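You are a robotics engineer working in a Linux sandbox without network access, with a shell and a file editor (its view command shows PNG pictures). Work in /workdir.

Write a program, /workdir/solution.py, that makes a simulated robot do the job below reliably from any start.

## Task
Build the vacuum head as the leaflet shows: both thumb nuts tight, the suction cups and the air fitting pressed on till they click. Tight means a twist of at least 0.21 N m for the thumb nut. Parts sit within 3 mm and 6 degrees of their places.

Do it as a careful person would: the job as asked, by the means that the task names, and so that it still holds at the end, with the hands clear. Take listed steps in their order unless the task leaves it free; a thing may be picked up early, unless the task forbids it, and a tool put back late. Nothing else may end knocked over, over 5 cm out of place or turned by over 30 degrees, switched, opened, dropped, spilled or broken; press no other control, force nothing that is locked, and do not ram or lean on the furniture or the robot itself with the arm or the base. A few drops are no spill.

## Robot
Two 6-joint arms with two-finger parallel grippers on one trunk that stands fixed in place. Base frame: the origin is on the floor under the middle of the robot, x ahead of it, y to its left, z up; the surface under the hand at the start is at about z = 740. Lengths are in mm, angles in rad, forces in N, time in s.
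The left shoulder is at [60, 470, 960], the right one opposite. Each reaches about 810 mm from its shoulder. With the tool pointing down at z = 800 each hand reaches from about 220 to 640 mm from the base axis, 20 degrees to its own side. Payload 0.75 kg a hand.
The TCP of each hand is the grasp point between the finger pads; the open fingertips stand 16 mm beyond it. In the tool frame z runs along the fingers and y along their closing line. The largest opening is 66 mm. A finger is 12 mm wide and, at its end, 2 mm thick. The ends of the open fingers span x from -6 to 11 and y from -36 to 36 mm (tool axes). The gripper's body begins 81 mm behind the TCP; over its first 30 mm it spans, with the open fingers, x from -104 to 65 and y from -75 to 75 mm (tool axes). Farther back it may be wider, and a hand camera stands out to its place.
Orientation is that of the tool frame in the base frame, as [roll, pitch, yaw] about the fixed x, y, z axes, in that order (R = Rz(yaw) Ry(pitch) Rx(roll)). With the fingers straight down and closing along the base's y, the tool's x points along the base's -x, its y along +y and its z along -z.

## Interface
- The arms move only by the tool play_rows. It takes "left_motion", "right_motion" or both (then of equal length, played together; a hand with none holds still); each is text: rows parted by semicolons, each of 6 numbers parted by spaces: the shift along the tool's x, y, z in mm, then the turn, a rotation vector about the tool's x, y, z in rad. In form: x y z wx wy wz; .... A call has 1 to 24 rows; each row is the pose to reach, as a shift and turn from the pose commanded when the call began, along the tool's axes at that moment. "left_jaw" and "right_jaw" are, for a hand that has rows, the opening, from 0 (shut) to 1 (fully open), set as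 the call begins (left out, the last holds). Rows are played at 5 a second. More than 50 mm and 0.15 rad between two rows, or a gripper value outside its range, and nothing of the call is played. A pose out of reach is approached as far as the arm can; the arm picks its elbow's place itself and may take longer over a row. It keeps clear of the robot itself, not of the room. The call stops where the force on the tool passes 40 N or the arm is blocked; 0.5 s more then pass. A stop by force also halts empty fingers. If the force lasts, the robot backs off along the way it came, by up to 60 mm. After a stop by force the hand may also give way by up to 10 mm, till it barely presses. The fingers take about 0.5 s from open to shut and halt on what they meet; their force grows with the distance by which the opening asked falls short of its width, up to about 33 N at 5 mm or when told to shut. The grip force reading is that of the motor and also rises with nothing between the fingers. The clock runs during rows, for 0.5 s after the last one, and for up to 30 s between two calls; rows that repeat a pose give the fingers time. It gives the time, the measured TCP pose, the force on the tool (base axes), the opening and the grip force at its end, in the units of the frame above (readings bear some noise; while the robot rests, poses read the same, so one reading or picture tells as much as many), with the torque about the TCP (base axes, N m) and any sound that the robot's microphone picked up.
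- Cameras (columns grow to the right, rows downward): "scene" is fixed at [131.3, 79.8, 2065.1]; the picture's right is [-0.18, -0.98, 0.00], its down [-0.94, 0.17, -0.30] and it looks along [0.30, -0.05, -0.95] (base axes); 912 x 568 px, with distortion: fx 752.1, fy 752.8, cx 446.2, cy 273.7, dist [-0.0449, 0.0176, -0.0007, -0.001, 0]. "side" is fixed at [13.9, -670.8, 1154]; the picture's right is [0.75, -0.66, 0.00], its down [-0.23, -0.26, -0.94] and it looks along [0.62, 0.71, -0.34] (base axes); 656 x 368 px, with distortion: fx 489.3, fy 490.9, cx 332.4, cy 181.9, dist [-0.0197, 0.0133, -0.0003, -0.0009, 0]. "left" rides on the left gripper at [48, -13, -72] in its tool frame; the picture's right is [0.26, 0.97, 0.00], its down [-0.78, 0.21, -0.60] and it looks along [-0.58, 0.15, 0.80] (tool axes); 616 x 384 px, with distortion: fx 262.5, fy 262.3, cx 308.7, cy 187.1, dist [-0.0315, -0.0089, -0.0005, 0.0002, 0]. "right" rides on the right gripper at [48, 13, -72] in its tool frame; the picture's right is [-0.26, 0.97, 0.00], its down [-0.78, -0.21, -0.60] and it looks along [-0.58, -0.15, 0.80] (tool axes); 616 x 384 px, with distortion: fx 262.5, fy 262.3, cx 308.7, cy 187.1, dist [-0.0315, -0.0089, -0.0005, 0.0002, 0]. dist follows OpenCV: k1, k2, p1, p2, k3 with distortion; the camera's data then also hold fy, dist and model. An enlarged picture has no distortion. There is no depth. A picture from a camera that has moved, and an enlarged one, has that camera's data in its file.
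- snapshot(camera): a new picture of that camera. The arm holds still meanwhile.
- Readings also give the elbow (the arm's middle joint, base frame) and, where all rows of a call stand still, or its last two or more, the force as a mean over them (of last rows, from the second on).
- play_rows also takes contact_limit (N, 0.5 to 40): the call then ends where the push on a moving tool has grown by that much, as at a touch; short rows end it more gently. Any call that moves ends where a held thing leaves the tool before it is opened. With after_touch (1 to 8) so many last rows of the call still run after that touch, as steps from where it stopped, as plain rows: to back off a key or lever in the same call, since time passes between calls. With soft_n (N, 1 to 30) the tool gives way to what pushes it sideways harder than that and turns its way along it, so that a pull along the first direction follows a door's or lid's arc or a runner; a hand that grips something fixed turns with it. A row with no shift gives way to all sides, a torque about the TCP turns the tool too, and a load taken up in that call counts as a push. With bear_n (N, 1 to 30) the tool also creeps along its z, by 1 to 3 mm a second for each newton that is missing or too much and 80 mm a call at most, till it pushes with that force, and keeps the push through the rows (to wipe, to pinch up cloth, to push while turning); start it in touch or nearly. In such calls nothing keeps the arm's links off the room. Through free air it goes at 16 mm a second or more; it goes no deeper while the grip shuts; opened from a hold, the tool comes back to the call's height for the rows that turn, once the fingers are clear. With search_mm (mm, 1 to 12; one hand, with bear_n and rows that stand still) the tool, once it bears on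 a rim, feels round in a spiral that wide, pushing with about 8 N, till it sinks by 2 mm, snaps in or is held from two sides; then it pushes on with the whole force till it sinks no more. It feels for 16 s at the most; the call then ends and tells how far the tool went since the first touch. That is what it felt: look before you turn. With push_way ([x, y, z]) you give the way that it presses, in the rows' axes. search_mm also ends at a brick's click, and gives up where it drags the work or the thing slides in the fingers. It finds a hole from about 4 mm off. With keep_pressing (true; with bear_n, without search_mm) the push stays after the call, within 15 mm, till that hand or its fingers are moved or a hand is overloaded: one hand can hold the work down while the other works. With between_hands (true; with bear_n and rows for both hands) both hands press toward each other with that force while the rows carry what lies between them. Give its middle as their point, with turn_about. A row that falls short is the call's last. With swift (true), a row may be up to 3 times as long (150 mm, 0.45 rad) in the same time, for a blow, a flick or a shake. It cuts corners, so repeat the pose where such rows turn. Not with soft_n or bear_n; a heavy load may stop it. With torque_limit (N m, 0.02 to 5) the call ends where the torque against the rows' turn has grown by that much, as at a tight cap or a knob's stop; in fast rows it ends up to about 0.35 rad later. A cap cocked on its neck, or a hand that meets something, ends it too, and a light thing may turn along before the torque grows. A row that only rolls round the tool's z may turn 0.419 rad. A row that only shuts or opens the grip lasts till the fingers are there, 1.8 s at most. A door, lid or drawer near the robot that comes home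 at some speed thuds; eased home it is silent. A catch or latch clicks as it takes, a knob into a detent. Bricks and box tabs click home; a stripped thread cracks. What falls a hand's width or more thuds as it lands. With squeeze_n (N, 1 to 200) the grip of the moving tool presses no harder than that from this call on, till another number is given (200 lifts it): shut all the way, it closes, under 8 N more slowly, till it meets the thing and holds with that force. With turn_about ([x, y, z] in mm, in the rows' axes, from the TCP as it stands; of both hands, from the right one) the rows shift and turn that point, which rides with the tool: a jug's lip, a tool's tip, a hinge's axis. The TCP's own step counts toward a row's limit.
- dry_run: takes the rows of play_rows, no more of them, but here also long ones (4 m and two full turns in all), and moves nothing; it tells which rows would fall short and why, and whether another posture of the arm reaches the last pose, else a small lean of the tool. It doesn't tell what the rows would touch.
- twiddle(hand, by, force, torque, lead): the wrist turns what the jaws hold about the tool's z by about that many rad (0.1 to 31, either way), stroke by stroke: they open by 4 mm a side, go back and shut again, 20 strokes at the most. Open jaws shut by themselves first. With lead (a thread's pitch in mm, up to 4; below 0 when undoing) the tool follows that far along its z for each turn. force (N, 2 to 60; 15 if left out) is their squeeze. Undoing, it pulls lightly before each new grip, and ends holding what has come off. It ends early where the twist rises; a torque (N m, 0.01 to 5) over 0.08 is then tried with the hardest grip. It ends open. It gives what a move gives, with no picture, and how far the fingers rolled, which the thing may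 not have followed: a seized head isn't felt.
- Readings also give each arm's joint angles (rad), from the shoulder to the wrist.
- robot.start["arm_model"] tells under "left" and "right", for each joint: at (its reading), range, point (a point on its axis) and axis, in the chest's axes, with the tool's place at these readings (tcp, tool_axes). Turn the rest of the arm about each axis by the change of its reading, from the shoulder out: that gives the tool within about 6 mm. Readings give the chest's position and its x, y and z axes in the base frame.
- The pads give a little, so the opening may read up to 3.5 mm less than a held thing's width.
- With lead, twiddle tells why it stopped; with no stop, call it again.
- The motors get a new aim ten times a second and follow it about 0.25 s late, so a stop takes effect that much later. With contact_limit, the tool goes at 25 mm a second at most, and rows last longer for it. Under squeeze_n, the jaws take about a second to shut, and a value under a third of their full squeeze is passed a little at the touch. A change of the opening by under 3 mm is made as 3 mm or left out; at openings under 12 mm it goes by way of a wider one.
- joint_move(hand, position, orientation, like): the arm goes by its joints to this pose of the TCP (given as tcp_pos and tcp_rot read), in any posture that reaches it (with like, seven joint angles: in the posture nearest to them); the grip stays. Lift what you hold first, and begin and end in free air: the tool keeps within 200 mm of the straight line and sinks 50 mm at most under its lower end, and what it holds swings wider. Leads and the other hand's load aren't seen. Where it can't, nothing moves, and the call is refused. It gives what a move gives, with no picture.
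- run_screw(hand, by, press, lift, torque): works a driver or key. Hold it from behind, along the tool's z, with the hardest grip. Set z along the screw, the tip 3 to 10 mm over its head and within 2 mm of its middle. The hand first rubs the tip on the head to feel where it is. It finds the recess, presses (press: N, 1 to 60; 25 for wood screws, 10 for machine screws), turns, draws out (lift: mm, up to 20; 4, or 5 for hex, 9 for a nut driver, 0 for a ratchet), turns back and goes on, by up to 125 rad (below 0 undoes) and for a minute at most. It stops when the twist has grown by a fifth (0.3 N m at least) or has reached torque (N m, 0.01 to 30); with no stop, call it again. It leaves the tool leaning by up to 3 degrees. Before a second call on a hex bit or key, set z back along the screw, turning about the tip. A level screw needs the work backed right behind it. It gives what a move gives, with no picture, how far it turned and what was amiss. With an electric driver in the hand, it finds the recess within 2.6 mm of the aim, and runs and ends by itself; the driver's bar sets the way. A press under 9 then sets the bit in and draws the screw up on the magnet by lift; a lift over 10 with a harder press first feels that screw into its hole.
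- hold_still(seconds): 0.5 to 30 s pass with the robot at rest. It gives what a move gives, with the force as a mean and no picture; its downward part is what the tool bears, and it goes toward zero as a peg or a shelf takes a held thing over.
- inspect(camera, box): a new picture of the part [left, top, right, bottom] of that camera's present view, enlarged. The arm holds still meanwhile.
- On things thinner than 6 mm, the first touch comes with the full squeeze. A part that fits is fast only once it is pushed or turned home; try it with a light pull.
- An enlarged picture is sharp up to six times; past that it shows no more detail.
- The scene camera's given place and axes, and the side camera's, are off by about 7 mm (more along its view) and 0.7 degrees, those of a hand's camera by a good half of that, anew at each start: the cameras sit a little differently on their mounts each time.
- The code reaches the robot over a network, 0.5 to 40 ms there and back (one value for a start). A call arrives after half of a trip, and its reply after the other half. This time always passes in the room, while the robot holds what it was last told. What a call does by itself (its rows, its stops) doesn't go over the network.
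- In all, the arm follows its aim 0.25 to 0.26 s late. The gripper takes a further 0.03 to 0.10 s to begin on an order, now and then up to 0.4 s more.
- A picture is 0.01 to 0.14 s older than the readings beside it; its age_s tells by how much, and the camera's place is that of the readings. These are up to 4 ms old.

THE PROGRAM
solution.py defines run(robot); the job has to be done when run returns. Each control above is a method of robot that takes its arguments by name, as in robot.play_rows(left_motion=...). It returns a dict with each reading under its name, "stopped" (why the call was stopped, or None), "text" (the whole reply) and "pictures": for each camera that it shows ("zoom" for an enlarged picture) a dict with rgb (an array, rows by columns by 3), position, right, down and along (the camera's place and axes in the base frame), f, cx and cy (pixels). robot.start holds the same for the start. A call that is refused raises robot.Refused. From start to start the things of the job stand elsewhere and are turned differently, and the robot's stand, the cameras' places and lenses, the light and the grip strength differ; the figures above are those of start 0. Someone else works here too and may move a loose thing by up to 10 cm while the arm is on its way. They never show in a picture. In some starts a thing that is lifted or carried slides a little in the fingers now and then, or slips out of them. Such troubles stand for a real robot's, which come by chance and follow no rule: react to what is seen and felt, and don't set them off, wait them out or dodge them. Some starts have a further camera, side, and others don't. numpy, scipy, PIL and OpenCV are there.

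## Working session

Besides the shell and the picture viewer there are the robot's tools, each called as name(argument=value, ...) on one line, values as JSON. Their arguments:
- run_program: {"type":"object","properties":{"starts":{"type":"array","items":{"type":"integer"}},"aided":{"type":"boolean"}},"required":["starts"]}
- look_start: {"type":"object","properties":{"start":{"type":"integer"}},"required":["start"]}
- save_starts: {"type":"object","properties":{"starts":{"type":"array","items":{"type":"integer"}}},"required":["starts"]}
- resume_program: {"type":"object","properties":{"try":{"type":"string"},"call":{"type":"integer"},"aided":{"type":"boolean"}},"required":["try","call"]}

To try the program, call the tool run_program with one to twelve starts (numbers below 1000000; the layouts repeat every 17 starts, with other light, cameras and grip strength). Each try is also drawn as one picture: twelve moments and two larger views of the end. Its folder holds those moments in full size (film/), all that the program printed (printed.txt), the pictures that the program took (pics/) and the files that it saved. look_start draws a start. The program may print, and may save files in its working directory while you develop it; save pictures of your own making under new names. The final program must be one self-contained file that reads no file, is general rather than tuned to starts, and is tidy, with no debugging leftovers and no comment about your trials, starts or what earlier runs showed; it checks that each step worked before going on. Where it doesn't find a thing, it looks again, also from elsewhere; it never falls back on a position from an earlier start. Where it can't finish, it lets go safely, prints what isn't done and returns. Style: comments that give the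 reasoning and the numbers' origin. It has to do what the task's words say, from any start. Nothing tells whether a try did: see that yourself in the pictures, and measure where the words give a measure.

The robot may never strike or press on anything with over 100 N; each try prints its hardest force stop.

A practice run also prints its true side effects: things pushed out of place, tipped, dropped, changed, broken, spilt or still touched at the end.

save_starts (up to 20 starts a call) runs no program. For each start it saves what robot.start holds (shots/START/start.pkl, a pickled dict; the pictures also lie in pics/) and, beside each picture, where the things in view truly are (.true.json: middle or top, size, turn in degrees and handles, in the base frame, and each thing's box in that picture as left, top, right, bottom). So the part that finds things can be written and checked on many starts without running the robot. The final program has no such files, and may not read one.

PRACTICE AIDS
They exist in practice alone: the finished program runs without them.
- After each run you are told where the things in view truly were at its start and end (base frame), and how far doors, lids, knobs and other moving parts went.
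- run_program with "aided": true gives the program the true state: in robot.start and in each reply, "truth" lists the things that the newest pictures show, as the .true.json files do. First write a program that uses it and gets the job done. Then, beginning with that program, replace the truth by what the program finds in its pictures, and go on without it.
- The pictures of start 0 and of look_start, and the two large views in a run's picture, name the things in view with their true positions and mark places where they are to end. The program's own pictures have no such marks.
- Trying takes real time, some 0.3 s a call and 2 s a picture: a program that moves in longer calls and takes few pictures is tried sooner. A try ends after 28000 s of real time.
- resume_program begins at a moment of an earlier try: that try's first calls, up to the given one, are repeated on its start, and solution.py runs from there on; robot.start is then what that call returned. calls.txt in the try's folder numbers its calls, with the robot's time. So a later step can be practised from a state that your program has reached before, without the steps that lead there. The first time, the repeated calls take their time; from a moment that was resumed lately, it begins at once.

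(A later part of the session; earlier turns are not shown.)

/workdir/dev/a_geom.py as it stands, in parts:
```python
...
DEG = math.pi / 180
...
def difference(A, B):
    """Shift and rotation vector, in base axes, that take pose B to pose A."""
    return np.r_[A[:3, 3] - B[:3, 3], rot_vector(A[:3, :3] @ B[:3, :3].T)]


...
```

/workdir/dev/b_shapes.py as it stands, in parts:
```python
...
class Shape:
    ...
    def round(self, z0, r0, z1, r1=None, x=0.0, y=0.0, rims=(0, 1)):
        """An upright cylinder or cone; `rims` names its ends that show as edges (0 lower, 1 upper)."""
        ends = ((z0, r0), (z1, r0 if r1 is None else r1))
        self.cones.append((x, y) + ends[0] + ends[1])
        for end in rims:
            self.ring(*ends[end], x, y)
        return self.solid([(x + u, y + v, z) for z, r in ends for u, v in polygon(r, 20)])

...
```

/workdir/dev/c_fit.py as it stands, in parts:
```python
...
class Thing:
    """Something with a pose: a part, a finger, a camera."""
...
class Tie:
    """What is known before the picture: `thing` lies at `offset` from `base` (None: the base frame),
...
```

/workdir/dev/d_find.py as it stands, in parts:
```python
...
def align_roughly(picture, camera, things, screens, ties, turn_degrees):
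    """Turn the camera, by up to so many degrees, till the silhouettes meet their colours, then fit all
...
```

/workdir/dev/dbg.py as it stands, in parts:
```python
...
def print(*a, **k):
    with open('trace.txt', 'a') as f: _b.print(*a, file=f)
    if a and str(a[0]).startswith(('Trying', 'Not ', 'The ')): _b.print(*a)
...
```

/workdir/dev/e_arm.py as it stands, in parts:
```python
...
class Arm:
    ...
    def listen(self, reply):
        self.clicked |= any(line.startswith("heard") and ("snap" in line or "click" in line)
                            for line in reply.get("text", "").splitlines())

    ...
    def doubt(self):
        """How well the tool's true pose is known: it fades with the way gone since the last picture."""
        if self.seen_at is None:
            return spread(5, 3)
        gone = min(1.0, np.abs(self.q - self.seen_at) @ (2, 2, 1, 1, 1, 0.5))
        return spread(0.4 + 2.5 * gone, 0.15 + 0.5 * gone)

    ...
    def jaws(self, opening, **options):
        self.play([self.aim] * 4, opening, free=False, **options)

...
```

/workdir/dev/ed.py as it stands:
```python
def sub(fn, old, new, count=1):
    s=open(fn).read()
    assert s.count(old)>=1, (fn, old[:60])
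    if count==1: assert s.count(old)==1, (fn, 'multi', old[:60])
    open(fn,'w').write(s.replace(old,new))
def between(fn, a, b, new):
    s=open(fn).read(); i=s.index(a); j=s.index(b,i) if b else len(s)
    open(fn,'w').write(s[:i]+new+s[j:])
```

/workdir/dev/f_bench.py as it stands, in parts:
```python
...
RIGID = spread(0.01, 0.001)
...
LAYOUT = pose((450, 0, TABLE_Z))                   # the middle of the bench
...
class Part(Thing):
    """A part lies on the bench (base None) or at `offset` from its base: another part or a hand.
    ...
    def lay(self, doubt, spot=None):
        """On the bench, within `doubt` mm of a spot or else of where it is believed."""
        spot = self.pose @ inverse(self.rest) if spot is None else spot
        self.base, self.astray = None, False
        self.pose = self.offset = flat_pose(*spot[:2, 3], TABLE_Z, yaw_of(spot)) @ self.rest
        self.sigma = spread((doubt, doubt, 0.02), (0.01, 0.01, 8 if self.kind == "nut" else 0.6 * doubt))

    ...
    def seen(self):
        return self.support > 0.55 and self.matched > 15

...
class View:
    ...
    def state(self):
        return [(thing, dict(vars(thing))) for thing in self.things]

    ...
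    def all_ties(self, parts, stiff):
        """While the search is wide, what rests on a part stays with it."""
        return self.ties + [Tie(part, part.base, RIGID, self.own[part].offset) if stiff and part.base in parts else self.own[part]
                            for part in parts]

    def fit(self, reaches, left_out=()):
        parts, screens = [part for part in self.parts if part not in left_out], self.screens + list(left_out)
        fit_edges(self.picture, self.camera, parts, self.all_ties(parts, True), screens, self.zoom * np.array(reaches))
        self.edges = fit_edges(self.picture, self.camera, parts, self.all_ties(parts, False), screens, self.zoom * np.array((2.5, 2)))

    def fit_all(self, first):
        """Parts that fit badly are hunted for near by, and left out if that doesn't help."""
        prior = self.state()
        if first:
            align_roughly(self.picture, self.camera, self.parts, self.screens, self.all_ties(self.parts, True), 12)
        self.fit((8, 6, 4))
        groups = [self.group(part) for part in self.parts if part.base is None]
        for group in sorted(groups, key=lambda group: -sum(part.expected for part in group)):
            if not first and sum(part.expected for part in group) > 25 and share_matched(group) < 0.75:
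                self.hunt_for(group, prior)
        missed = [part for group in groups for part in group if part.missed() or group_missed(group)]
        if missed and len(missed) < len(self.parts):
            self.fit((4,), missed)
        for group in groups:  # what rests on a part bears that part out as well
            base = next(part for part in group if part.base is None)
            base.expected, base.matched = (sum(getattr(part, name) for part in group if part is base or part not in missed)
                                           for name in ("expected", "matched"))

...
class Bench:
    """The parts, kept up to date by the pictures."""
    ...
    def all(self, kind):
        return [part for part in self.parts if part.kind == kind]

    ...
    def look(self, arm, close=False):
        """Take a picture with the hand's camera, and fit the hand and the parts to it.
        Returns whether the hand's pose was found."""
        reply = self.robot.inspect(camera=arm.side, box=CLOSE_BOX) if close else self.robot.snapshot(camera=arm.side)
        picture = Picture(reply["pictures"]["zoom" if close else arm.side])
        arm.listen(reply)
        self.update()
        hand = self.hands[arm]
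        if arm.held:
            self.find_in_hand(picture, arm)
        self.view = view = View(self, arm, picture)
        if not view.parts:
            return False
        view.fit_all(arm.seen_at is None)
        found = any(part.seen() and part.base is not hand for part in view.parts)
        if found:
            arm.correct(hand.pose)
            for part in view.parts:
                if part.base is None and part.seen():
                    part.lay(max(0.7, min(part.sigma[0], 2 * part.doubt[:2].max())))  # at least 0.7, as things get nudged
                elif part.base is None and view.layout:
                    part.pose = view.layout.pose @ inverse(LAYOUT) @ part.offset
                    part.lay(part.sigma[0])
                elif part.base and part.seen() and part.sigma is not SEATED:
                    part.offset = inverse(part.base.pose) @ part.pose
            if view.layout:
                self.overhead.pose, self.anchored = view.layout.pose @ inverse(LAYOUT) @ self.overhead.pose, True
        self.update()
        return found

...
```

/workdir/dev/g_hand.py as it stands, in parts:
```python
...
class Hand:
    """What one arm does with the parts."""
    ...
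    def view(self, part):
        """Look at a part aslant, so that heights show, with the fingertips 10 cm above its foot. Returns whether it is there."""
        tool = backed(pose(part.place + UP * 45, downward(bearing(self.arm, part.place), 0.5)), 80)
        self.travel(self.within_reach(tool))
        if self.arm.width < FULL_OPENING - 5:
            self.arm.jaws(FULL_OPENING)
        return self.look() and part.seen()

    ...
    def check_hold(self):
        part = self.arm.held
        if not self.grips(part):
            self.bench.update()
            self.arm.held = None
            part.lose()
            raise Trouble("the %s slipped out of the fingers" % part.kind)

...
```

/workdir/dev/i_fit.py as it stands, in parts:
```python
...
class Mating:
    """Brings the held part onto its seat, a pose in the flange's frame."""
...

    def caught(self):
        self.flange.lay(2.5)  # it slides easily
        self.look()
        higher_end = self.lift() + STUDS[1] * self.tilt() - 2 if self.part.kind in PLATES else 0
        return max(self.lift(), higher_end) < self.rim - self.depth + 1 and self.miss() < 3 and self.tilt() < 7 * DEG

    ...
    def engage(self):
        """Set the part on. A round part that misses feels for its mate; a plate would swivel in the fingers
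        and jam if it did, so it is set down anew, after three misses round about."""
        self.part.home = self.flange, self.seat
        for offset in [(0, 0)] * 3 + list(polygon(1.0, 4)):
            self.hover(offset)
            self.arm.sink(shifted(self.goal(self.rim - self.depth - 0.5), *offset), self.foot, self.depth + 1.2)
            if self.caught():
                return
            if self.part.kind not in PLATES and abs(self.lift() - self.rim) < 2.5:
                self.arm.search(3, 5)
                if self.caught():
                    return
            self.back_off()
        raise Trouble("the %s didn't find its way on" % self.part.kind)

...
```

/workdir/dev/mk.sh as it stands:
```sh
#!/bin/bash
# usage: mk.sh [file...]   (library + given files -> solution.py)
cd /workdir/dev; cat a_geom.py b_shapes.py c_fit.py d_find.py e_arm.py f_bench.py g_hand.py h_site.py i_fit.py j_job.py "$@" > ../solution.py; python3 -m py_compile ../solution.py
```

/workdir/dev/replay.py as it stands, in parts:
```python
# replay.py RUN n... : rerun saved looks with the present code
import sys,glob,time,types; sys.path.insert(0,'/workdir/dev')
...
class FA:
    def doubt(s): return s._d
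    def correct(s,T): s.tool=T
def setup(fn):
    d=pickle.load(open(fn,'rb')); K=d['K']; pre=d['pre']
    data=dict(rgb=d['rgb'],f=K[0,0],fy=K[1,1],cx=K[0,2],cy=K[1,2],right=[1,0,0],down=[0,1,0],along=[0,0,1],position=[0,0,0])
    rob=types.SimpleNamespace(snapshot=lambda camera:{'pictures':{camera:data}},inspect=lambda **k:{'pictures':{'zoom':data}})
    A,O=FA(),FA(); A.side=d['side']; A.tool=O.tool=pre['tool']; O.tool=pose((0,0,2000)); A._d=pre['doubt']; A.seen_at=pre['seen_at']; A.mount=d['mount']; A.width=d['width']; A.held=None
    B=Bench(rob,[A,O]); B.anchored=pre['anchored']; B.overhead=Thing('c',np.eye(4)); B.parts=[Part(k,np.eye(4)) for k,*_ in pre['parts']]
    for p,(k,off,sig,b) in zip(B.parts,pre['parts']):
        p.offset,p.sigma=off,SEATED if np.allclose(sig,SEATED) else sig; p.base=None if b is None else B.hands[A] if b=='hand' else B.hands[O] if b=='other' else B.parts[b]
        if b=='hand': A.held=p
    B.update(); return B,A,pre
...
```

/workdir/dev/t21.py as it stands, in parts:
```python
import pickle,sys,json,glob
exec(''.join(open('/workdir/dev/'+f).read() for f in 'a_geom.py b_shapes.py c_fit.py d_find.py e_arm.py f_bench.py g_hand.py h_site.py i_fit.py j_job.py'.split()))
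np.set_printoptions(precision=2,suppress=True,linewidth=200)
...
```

View /workdir/m1.png

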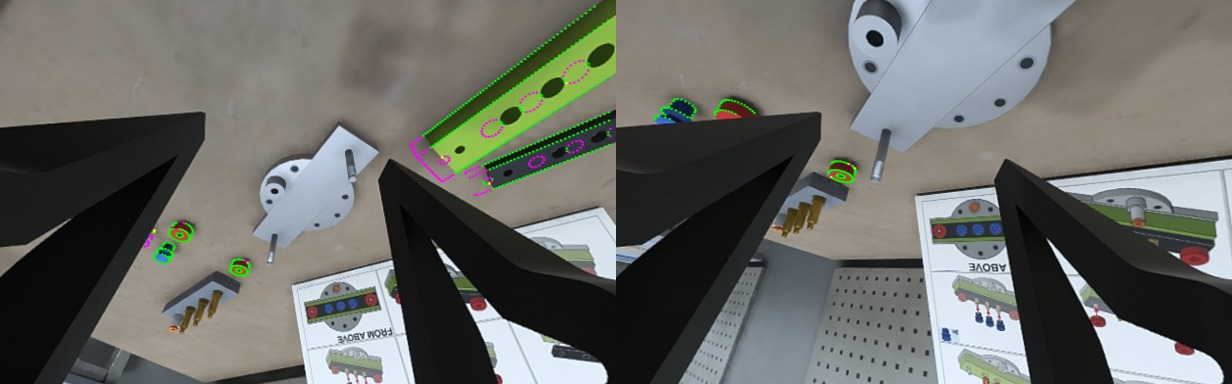

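```bash
cd /workdir/dev; python3 - <<'P'
from ed import *
sub('replay.py',"B=Bench(rob,[A,O]); B.anchored","B=Bench.__new__(Bench); B.robot=rob; B.hands={a:Thing('hand',a.tool) for a in (A,O)}; B.anchored")
sub('replay.py',"Part(k,np.eye(4)) for k","Part(k) for k")
sub('replay.py',"        if b=='hand': A.held=p","        p.astray = b is None and abs(off[0,3])<1\n        if b=='hand': A.held=p")
sub('replay.py',"    def correct(s,T): s.tool=T","    def correct(s,T): s.tool=T\n    def listen(s,r): pass")
P
cat > t28.py <<'P'
from replay import *
import os
bad=0
for d in sorted(glob.glob('/workdir/runs/02[4-9]_*')+glob.glob('/workdir/runs/03*')):
    if not os.path.exists(d+'/L001.pkl'): continue
    B,A,pre=setup(d+'/L001.pkl'); t=time.time(); r=B.look(A,pre['close']); dd=difference(A.tool,pre['tool'])
    ps=[p for p in B.parts if p.expected>25]; w=min(p.support for p in ps)
    if w<0.75 or len(sys.argv)>1: print(os.path.basename(d),'%.1fs'%(time.time()-t),dd[:3].round(1),(dd[3:]/DEG).round(1),(B.view.layout.place-LAYOUT[:3,3])[:2].round(),' '.join('%s%.1f'%(p.kind[:2],p.support) for p in ps))
P
python3 t28.py
```

```text
024_start7 0.2s [ 0.2 -0.3  1.4] [-3.7 -1.4  2.2] [-4.  5.] fl0.9 bl0.6 ke0.7 ho0.9 nu0.9 pl0.8 pl0.8
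025_start12 0.2s [ 0.9  0.2 -2. ] [ 0.6  1.8 -2.2] [-14.  -4.] fl1.0 bl0.6 ke0.7 ho0.8 nu0.9 pl0.7 pl0.9
025_start5 0.2s [ 1.1 -0.5 -0.3] [ 4.8 -3.6 -1.9] [-18.   8.] fl0.3 ke0.9 cu1.0
026_start14 0.2s [ 0.4 -0.1  0.3] [-4.3  0.6  3.2] [-6.  1.] fl0.9 bl0.6 ke1.0 ho0.9 pl0.9
026_start30 0.2s [-0.4 -0.8  0.3] [-1.  -1.  -2.1] [ 6. 13.] fl1.0 bl1.0 ke0.6 ho0.9 cu1.0 pl0.8 pl0.8 pl0.9 fi0.8
026_start6 0.3s [-0.2 -0.1 -0.5] [-1.2 -1.3  1.5] [3. 2.] fl0.9 bl1.0 ke1.0 ho0.3 nu1.0 pl0.4
026_start9 0.3s [-0.5 -0.6  1.9] [-2.   1.6  2.1] [ 8. 10.] fl1.0 bl1.0 ke0.8 ho0.5 nu1.0 pl0.7 pl0.5
027_start10 0.3s [-0.4 -1.4 -1.1] [ 0.5 -1.7  0.1] [ 6. 22.] fl1.0 bl0.5 ke1.0 ho0.9 nu1.0 pl0.8 pl0.8 pl0.9
027_start11 0.2s [ 0.4 -0.4 -0.3] [ 1.7 -0.5 -0.5] [-6.  7.] fl0.9 bl0.6 ke0.9 ho0.9 cu1.0 cu0.9 pl0.9 pl0.8 pl0.8
027_start14 0.2s [ 0.4 -0.   0.4] [-4.2  1.2  3.5] [-6.  0.] fl1.0 bl0.6 ke1.0 ho0.9 cu1.0 pl0.8 pl0.8 pl0.8
028_start40 0.2s [ 0.1  0.1 -0. ] [-1.4 -0.9  1.3] [-1. -2.] fl0.9 bl0.7 ke1.0 ho0.9 cu1.0 pl0.8 pl0.8 pl0.8
028_start41 0.3s [-0.2 -0.7  4.3] [-4.5 -0.7  1.5] [ 4. 11.] fl0.5 bl0.6 ke0.7 ho0.8 nu0.9 nu1.0 cu1.0 pl0.8 pl0.8 pl0.4
028_start43 0.3s [0.8 0.8 1.8] [-2.3  1.5  1.6] [-13. -12.] fl0.4 bl1.0 ke1.0 ho0.9 pl0.9 pl0.8 pl0.3
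```

```bash
cd /workdir/dev; python3 - <<'P'
from ed import *
sub('f_bench.py','''        prior = self.state()
        if first:
            align_roughly(self.picture, self.camera, self.parts, self.screens, self.all_ties(self.parts, True), 12)
        self.fit((8, 6, 4))
''','''        if first:
            align_roughly(self.picture, self.camera, self.parts, self.screens, self.all_ties(self.parts, True), 12)
        prior = self.state()
        self.fit((8, 6, 4))
''')
sub('f_bench.py','if not first and sum(part.expected','if sum(part.expected')
P
python3 t28.py
```

```text
024_start7 0.9s [ 0.3 -0.5  1.3] [-3.6 -1.3  2.1] [-5.  7.] fl1.0 bl0.7 ke0.7 ho0.9 nu0.9 pl0.9 pl0.8
025_start12 0.9s [ 0.9  0.  -1.9] [ 0.6  1.8 -2.1] [-14.  -0.] fl1.0 bl0.7 ke1.0 ho0.9 nu0.9 pl0.8 pl0.9
026_start14 0.5s [ 0.4 -0.1  0.3] [-4.3  0.6  3.2] [-6.  1.] fl0.9 bl0.6 ke1.0 ho0.9 pl0.9
026_start9 0.4s [-0.5 -0.6  1.7] [-2.1  1.7  2.1] [ 8. 10.] fl1.0 bl1.0 ke0.8 ho0.8 nu1.0 pl0.7
027_start10 0.8s [-0.4 -1.3 -1.6] [ 0.4 -1.8  0. ] [ 6. 21.] fl1.0 bl0.6 ke1.0 ho0.9 nu1.0 pl0.8 pl0.8 pl0.9
027_start11 0.4s [ 0.3 -0.5 -0.4] [ 1.7 -0.6 -0.4] [-5.  7.] fl0.9 bl1.0 ke0.9 ho0.9 cu1.0 cu0.9 pl0.9 pl0.9 pl0.7
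```

```bash
cd /workdir/dev; python3 - <<'P'
from ed import *
sub('f_bench.py','''            align_roughly(self.picture, self.camera, self.parts, self.screens, self.all_ties(self.parts, True), 12)
''','''            rigid = [Tie(part, self.own[part].base, RIGID) for part in self.parts]
            align_roughly(self.picture, self.camera, self.parts, self.screens, self.ties + rigid, 12)
''')
P
python3 t28.py; sed -e 's/L001/L002/g; s/,(B.view.layout.place-LAYOUT\[:3,3\])\[:2\].round()//' t28.py > t28b.py; python3 t28b.py
```

```text
025_start12 0.9s [ 0.9 -0.  -1.6] [ 0.7  1.8 -2.2] [-15.   0.] fl1.0 bl1.0 ke1.0 ho0.9 nu0.9 pl0.7 pl0.9
026_start9 0.5s [-0.5 -0.7  1.8] [-2.1  1.7  2.1] [ 8. 11.] fl1.0 bl1.0 ke1.0 ho0.8 nu1.0 pl0.7
027_start10 0.8s [-0.3 -1.1 -1.6] [ 0.4 -1.8 -0.1] [ 5. 18.] fl1.0 bl0.7 ke0.8 ho0.9 nu1.0 pl0.8 pl0.9 pl0.9
027_start11 0.4s [ 0.3 -0.5 -0.4] [ 1.7 -0.6 -0.4] [-5.  8.] fl0.9 bl1.0 ke0.9 ho0.9 cu1.0 cu0.9 pl0.9 pl0.9 pl0.7
026_start30 0.2s [ 1.9  6.4 -0.8] [-4.  -4.   3.6] fl0.9 ho0.9 nu1.0 cu1.0 pl0.6 pl0.9 pl0.9 fi0.8
```

```bash
cd /workdir/dev; python3 - <<'P'
from ed import *
sub('f_bench.py','''                if part.base is None and part.seen():
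                    part.lay(max(0.7, min(part.sigma[0], 2 * part.doubt[:2].max())))  # at least 0.7, as things get nudged
''','''                if part.base is None and part.seen():
                    sharper = max(0.7, 2 * part.doubt[:2].max()) if part.support > 0.75 else math.inf  # things get nudged by 0.7
                    part.lay(min(part.sigma[0], sharper))
''')
sub('i_fit.py','''    def caught(self):
''','''    def caught(self, leeway):
''')
sub('i_fit.py','< self.rim - self.depth + 1 and','< self.rim - self.depth + leeway and')
sub('i_fit.py','''            if self.caught():
                return
            if self.part''','''            if self.caught(1.0):
                return
            if self.part''')
sub('i_fit.py','''                if self.caught():
''','''                if self.caught(1.7):
''')
P
cat > fa.py <<'P'


# ---- fault injection A
_once = set()
def once(k):
    if k in _once: return False
    _once.add(k); print('The fault', k); return True
_sight = Bench.sightings
_cnt = [0]
def sightings(self, part, picture, camera_pose):
    r = _sight(self, part, picture, camera_pose)
    if part is self.all('cup')[2] and picture.width > 800: return []
    return r
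Bench.sightings = sightings
_pick = Hand.pick
def pick(self, part):
    _pick(self, part)
    if part.kind in ('block', 'nut', 'cup') and once('drop ' + part.kind):
        self.arm.jaws(min(66, self.arm.width + 14)); self.arm.jaws(0); self.check_hold()
Hand.pick = pick
_ph = Mating.press_home
def press_home(self):
    if not once('nopress ' + self.part.kind): _ph(self)
Mating.press_home = press_home
_low = Mating.lower
def lower(self):
    if not once('nolower ' + self.part.kind): _low(self)
Mating.lower = lower
P
./mk.sh dbg.py fa.py; sed -n 1,30p x2.py
```

```text
def run(robot):
    left,right=Arm(robot,'left'),Arm(robot,'right'); B=Bench(robot,[left,right]); L,R=Hand(left,B),Hand(right,B)
    L.park(); R.park(); print(B.survey()); F=B.one('flange')
    for H,s in((L,1),(R,-1)):
        H.arm.swing(pose((350,s*380,900),downward(0))); print(B.calibrate(H.arm))
        c=F.place[:2]+[-90,s*120]; H.arm.swing(pose((*c,920),downward(bearing(H.arm,c)))); H.look(); H.park()
    for k in range(3):
        site,bl=choose_site(B,left,right,[.3,8,8][k])
        grips=[(H.choose_grip(F)[::-1],i) for i,H in enumerate((L,R))]; g,i=min(grips); H=(L,R)[i]; A=H.arm
        H.close_on(F,g[::-1]); H.look(); rel=inverse(F.pose)@A.tool; start=F.pose
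        end=site@rel; end=nudged(end,np.r_[0,0,0,0,0,.4*difference(end,A.tool)[5]]); A.move(shifted(end,z=1),step=6,free=False)
        F.pose=site; print('dragged',F.place,yaw_of(F.pose)/DEG,site[:3,3],A.force,A.width); F.lay(5)
        H.let_go(22); H.park(); print(B.find_again([F]),F.place,yaw_of(F.pose)/DEG)
        if good_site(F.pose,left,right,15): break
    def view(H):
        h=bearing(H.arm,F.place); H.travel(backed(pose(F.place+UP*40,downward(h,.2)),80),66); H.look()
    def mate(H,p,seat,rim,leans):
        g=H.choose_grip(p,leans); print('==',p.kind,'grip',np.array(g)/DEG); H.pick(p,g); print('width',H.arm.width)
        f=Mating(H,seat,rim); f.line_up(); return f
    def done(H,p,seat):
        H.let_go(GRIPS[p.kind][1]); p.fix(F,SEATED,seat); H.look(); print('== seated',p.kind,p.seen())
    view(L); b=B.one('block'); seat=flat_pose(0,0,FLANGE_TOP); f=mate(L,b,seat,46,range(8,30,4))
    if not f.engage(): return
    A=left
    for i in range(14):
        v=A.tool[:3,:3].T@UP*(2 if i>1 else 0)
        A.read(robot.play_rows(left_motion='%f %f %f 0 0 0;'%tuple(v)+'%f %f %f 0 0 0'%tuple(v))); print(i,A.tool[:3,3],A.force); _rec(A,'up')
    return
    for p,x in zip(B.all('plunger'),GUIDES[::-1]):
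```

run_program(starts=[42,1], aided=true)

```text
start 42: the program ran to its end; ended at 1297 s after 1065 calls; force stops 0; side effects: none; picture: runs/029_start42/film.png
truly, at the start (base frame, mm): flange plate middle [524.0, 21.0, 769.0], turned -79.0 degrees; guide block middle [436.0, 267.0, 752.0], turned -107.0 degrees; keeper plate middle [573.0, 271.0, 745.0], turned -115.0 degrees; brass plunger middle [627.0, -198.0, 773.0], turned -86.0 degrees; brass plunger middle [630.0, -240.0, 773.0], turned -86.0 degrees; brass plunger middle [633.0, -282.0, 773.0], turned -86.0 degrees; suction cup middle [506.0, -157.0, 751.0], turned -122.0 degrees; suction cup middle [465.0, -246.0, 751.0], turned -83.0 degrees; suction cup middle [507.0, -240.0, 751.0], turned -69.0 degrees; thumb nut middle [562.0, -170.0, 748.0], turned -124.0 degrees; thumb nut middle [338.0, -207.0, 748.0], turned -124.0 degrees; air fitting middle [636.0, -324.0, 766.0], turned -86.0 degrees; plunger holder middle [632.0, -261.0, 750.0], turned -86.0 degrees
truly, at the end (base frame, mm): flange plate middle [366.0, -28.0, 769.0], turned -50.0 degrees; guide block middle [366.0, -29.0, 764.0], turned 129.0 degrees; keeper plate middle [366.0, -29.0, 781.0], turned 129.0 degrees; brass plunger middle [386.0, -54.0, 781.0], turned -39.0 degrees; brass plunger middle [366.0, -29.0, 781.0], turned -115.0 degrees; brass plunger middle [346.0, -4.0, 781.0], turned -127.0 degrees; suction cup middle [386.0, -54.0, 814.0], turned -24.0 degrees; suction cup middle [366.0, -29.0, 814.0], turned 20.0 degrees; suction cup middle [346.0, -4.0, 814.0], turned -41.0 degrees; thumb nut middle [316.0, 32.0, 794.0], turned -136.0 degrees; thumb nut middle [416.0, -88.0, 794.0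], turned -135.0 degrees; air fitting middle [334.0, -55.0, 772.0], turned -45.0 degrees
The fault drop block
Trying again: the block slipped out of the fingers
The fault nolower block
The fault nolower plunger
The fault nolower keeper
The fault drop nut
Trying again: the nut slipped out of the fingers
The fault drop cup
Trying again: the cup slipped out of the fingers
The fault nopress cup
The fault nopress fitting

start 1: the program ran to its end; ended at 1380 s after 1088 calls; force stops 0; side effects: none; picture: runs/029_start1/film.png
truly, at the start (base frame, mm): flange plate middle [552.0, 6.0, 769.0], turned -107.0 degrees; guide block middle [403.0, 205.0, 752.0], turned -102.0 degrees; keeper plate middle [592.0, 239.0, 745.0], turned -65.0 degrees; brass plunger middle [623.0, -195.0, 773.0], turned -90.0 degrees; brass plunger middle [623.0, -237.0, 773.0], turned -90.0 degrees; brass plunger middle [623.0, -279.0, 773.0], turned -90.0 degrees; suction cup middle [463.0, -151.0, 751.0], turned -93.0 degrees; suction cup middle [432.0, -249.0, 751.0], turned -58.0 degrees; suction cup middle [449.0, -310.0, 751.0], turned -120.0 degrees; thumb nut middle [338.0, -117.0, 748.0], turned -109.0 degrees; thumb nut middle [316.0, -215.0, 748.0], turned -96.0 degrees; air fitting middle [623.0, -321.0, 766.0], turned -90.0 degrees; plunger holder middle [623.0, -258.0, 750.0], turned -90.0 degrees
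truly, at the end (base frame, mm): flange plate middle [343.0, -14.0, 769.0], turned -22.0 degrees; guide block middle [343.0, -14.0, 764.0], turned 157.0 degrees; keeper plate middle [343.0, -14.0, 781.0], turned -22.0 degrees; brass plunger middle [373.0, -26.0, 781.0], turned -39.0 degrees; brass plunger middle [343.0, -14.0, 781.0], turned -83.0 degrees; brass plunger middle [314.0, -2.0, 781.0], turned -95.0 degrees; suction cup middle [373.0, -26.0, 814.0], turned 33.0 degrees; suction cup middle [343.0, -14.0, 814.0], turned 60.0 degrees; suction cup middle [314.0, -2.0, 814.0], turned -83.0 degrees; thumb nut middle [415.0, -43.0, 794.0], turned -131.0 degrees; thumb nut middle [271.0, 16.0, 794.0], turned -114.0 degrees; air fitting middle [327.0, -51.0, 772.0], turned -44.0 degrees
The fault drop block
Trying again: the block slipped out of the fingers
The fault nolower block
The fault nolower plunger
The fault nolower keeper
The fault drop nut
Trying again: the nut slipped out of the fingers
The fault drop cup
Trying again: the cup slipped out of the fingers
The fault nopress cup
The fault nopress fitting
```

```bash
cd /workdir; ls; ls dev; wc -l dev/*.py solution.py; dev/sum.sh 029
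```

```text
__pycache__
bak
dev
m1.png
m2.png
pics
runs
shots
solution.py
start0
tmp.py
a_geom.py
an1.py
b_shapes.py
c_fit.py
d_find.py
dbg.py
e_arm.py
ed.py
exp0.py
f_bench.py
fa.py
g_hand.py
h_site.py
i_fit.py
j_job.py
kin0.py
mk.sh
mounts.pkl
refine.py
replay.py
show.py
sum.sh
t1.py
t10.py
t12.py
t13.py
t14.py
t15.py
t16.py
t17.py
t18.py
t19.py
t2.py
t20.py
t21.py
t22.py
t23.py
t24.py
t25.py
t26.py
t27.py
t28.py
t28b.py
t3.py
t4.py
t5.py
t6.py
t7.py
t8.py
t9.py
views.pkl
vu.py
x1.py
x2.py
   108 dev/a_geom.py
     9 dev/an1.py
   150 dev/b_shapes.py
   182 dev/c_fit.py
   139 dev/d_find.py
    93 dev/dbg.py
   296 dev/e_arm.py
     8 dev/ed.py
    33 dev/exp0.py
   298 dev/f_bench.py
    28 dev/fa.py
   259 dev/g_hand.py
    60 dev/h_site.py
   227 dev/i_fit.py
   224 dev/j_job.py
    30 dev/kin0.py
    54 dev/refine.py
    28 dev/replay.py
     6 dev/show.py
    14 dev/t1.py
    24 dev/t10.py
    15 dev/t12.py
    10 dev/t13.py
     5 dev/t14.py
     6 dev/t15.py
    11 dev/t16.py
    15 dev/t17.py
    51 dev/t18.py
     9 dev/t19.py
    18 dev/t2.py
     9 dev/t20.py
    18 dev/t21.py
    10 dev/t22.py
    16 dev/t23.py
    20 dev/t24.py
    16 dev/t25.py
    25 dev/t26.py
    21 dev/t27.py
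     8 dev/t28.py
     8 dev/t28b.py
    22 dev/t3.py
    15 dev/t4.py
    21 dev/t5.py
    26 dev/t6.py
    42 dev/t7.py
    15 dev/t8.py
    11 dev/t9.py
    44 dev/vu.py
    70 dev/x1.py
    58 dev/x2.py
  2064 solution.py
  4949 total
## runs/029_start1
F |bl DFDFDFDFDF
   [Trying again: the block slipped out of the fingers]  |bl F.+g2.0 |pl .+g-0.3 |pl .+...g-0.1 |pl .+...g-0.1 |ke .+g15.1PUSHp6p12g0.4
  |nu 
   [Trying again: the nut slipped out of the fingers]  |nu F.+g7.5rrrrrrrRT0.39g0.0 |nu .+g8.1rrrrrrrRT0.37g0.4 |cu 
   [Trying again: the cup slipped out of the fingers]  |cu F.+g1.6PUSHp6(snap)p12g0.4 |cu .+(snap)p12.g0.1 |cu .+(snap)p12.g0.3 |fi .+g1.4PUSHp6p12p17(snap)p22g0.3
## runs/029_start42
F |bl DF
   [Trying again: the block slipped out of the fingers]  |bl F.+g2.2PUSHp6p12g-0.0 |pl .+g-0.8 |pl .+...g-0.1 |pl .+...g0.0 |ke .+g0.3
  |nu 
   [Trying again: the nut slipped out of the fingers]  |nu F.+g7.6rrrrrrrrRT0.45g-0.1 |nu .+g7.8rrrrrrrrRT0.40g0.4 |cu 
   [Trying again: the cup slipped out of the fingers]  |cu F.+g1.6PUSHp6(snap)p12g0.2 |cu .+(snap)p12.g0.0 |cu .+(snap)p17.g-0.2 |fi .+g1.5PUSHp6p12p17(snap)p22g0.0
```

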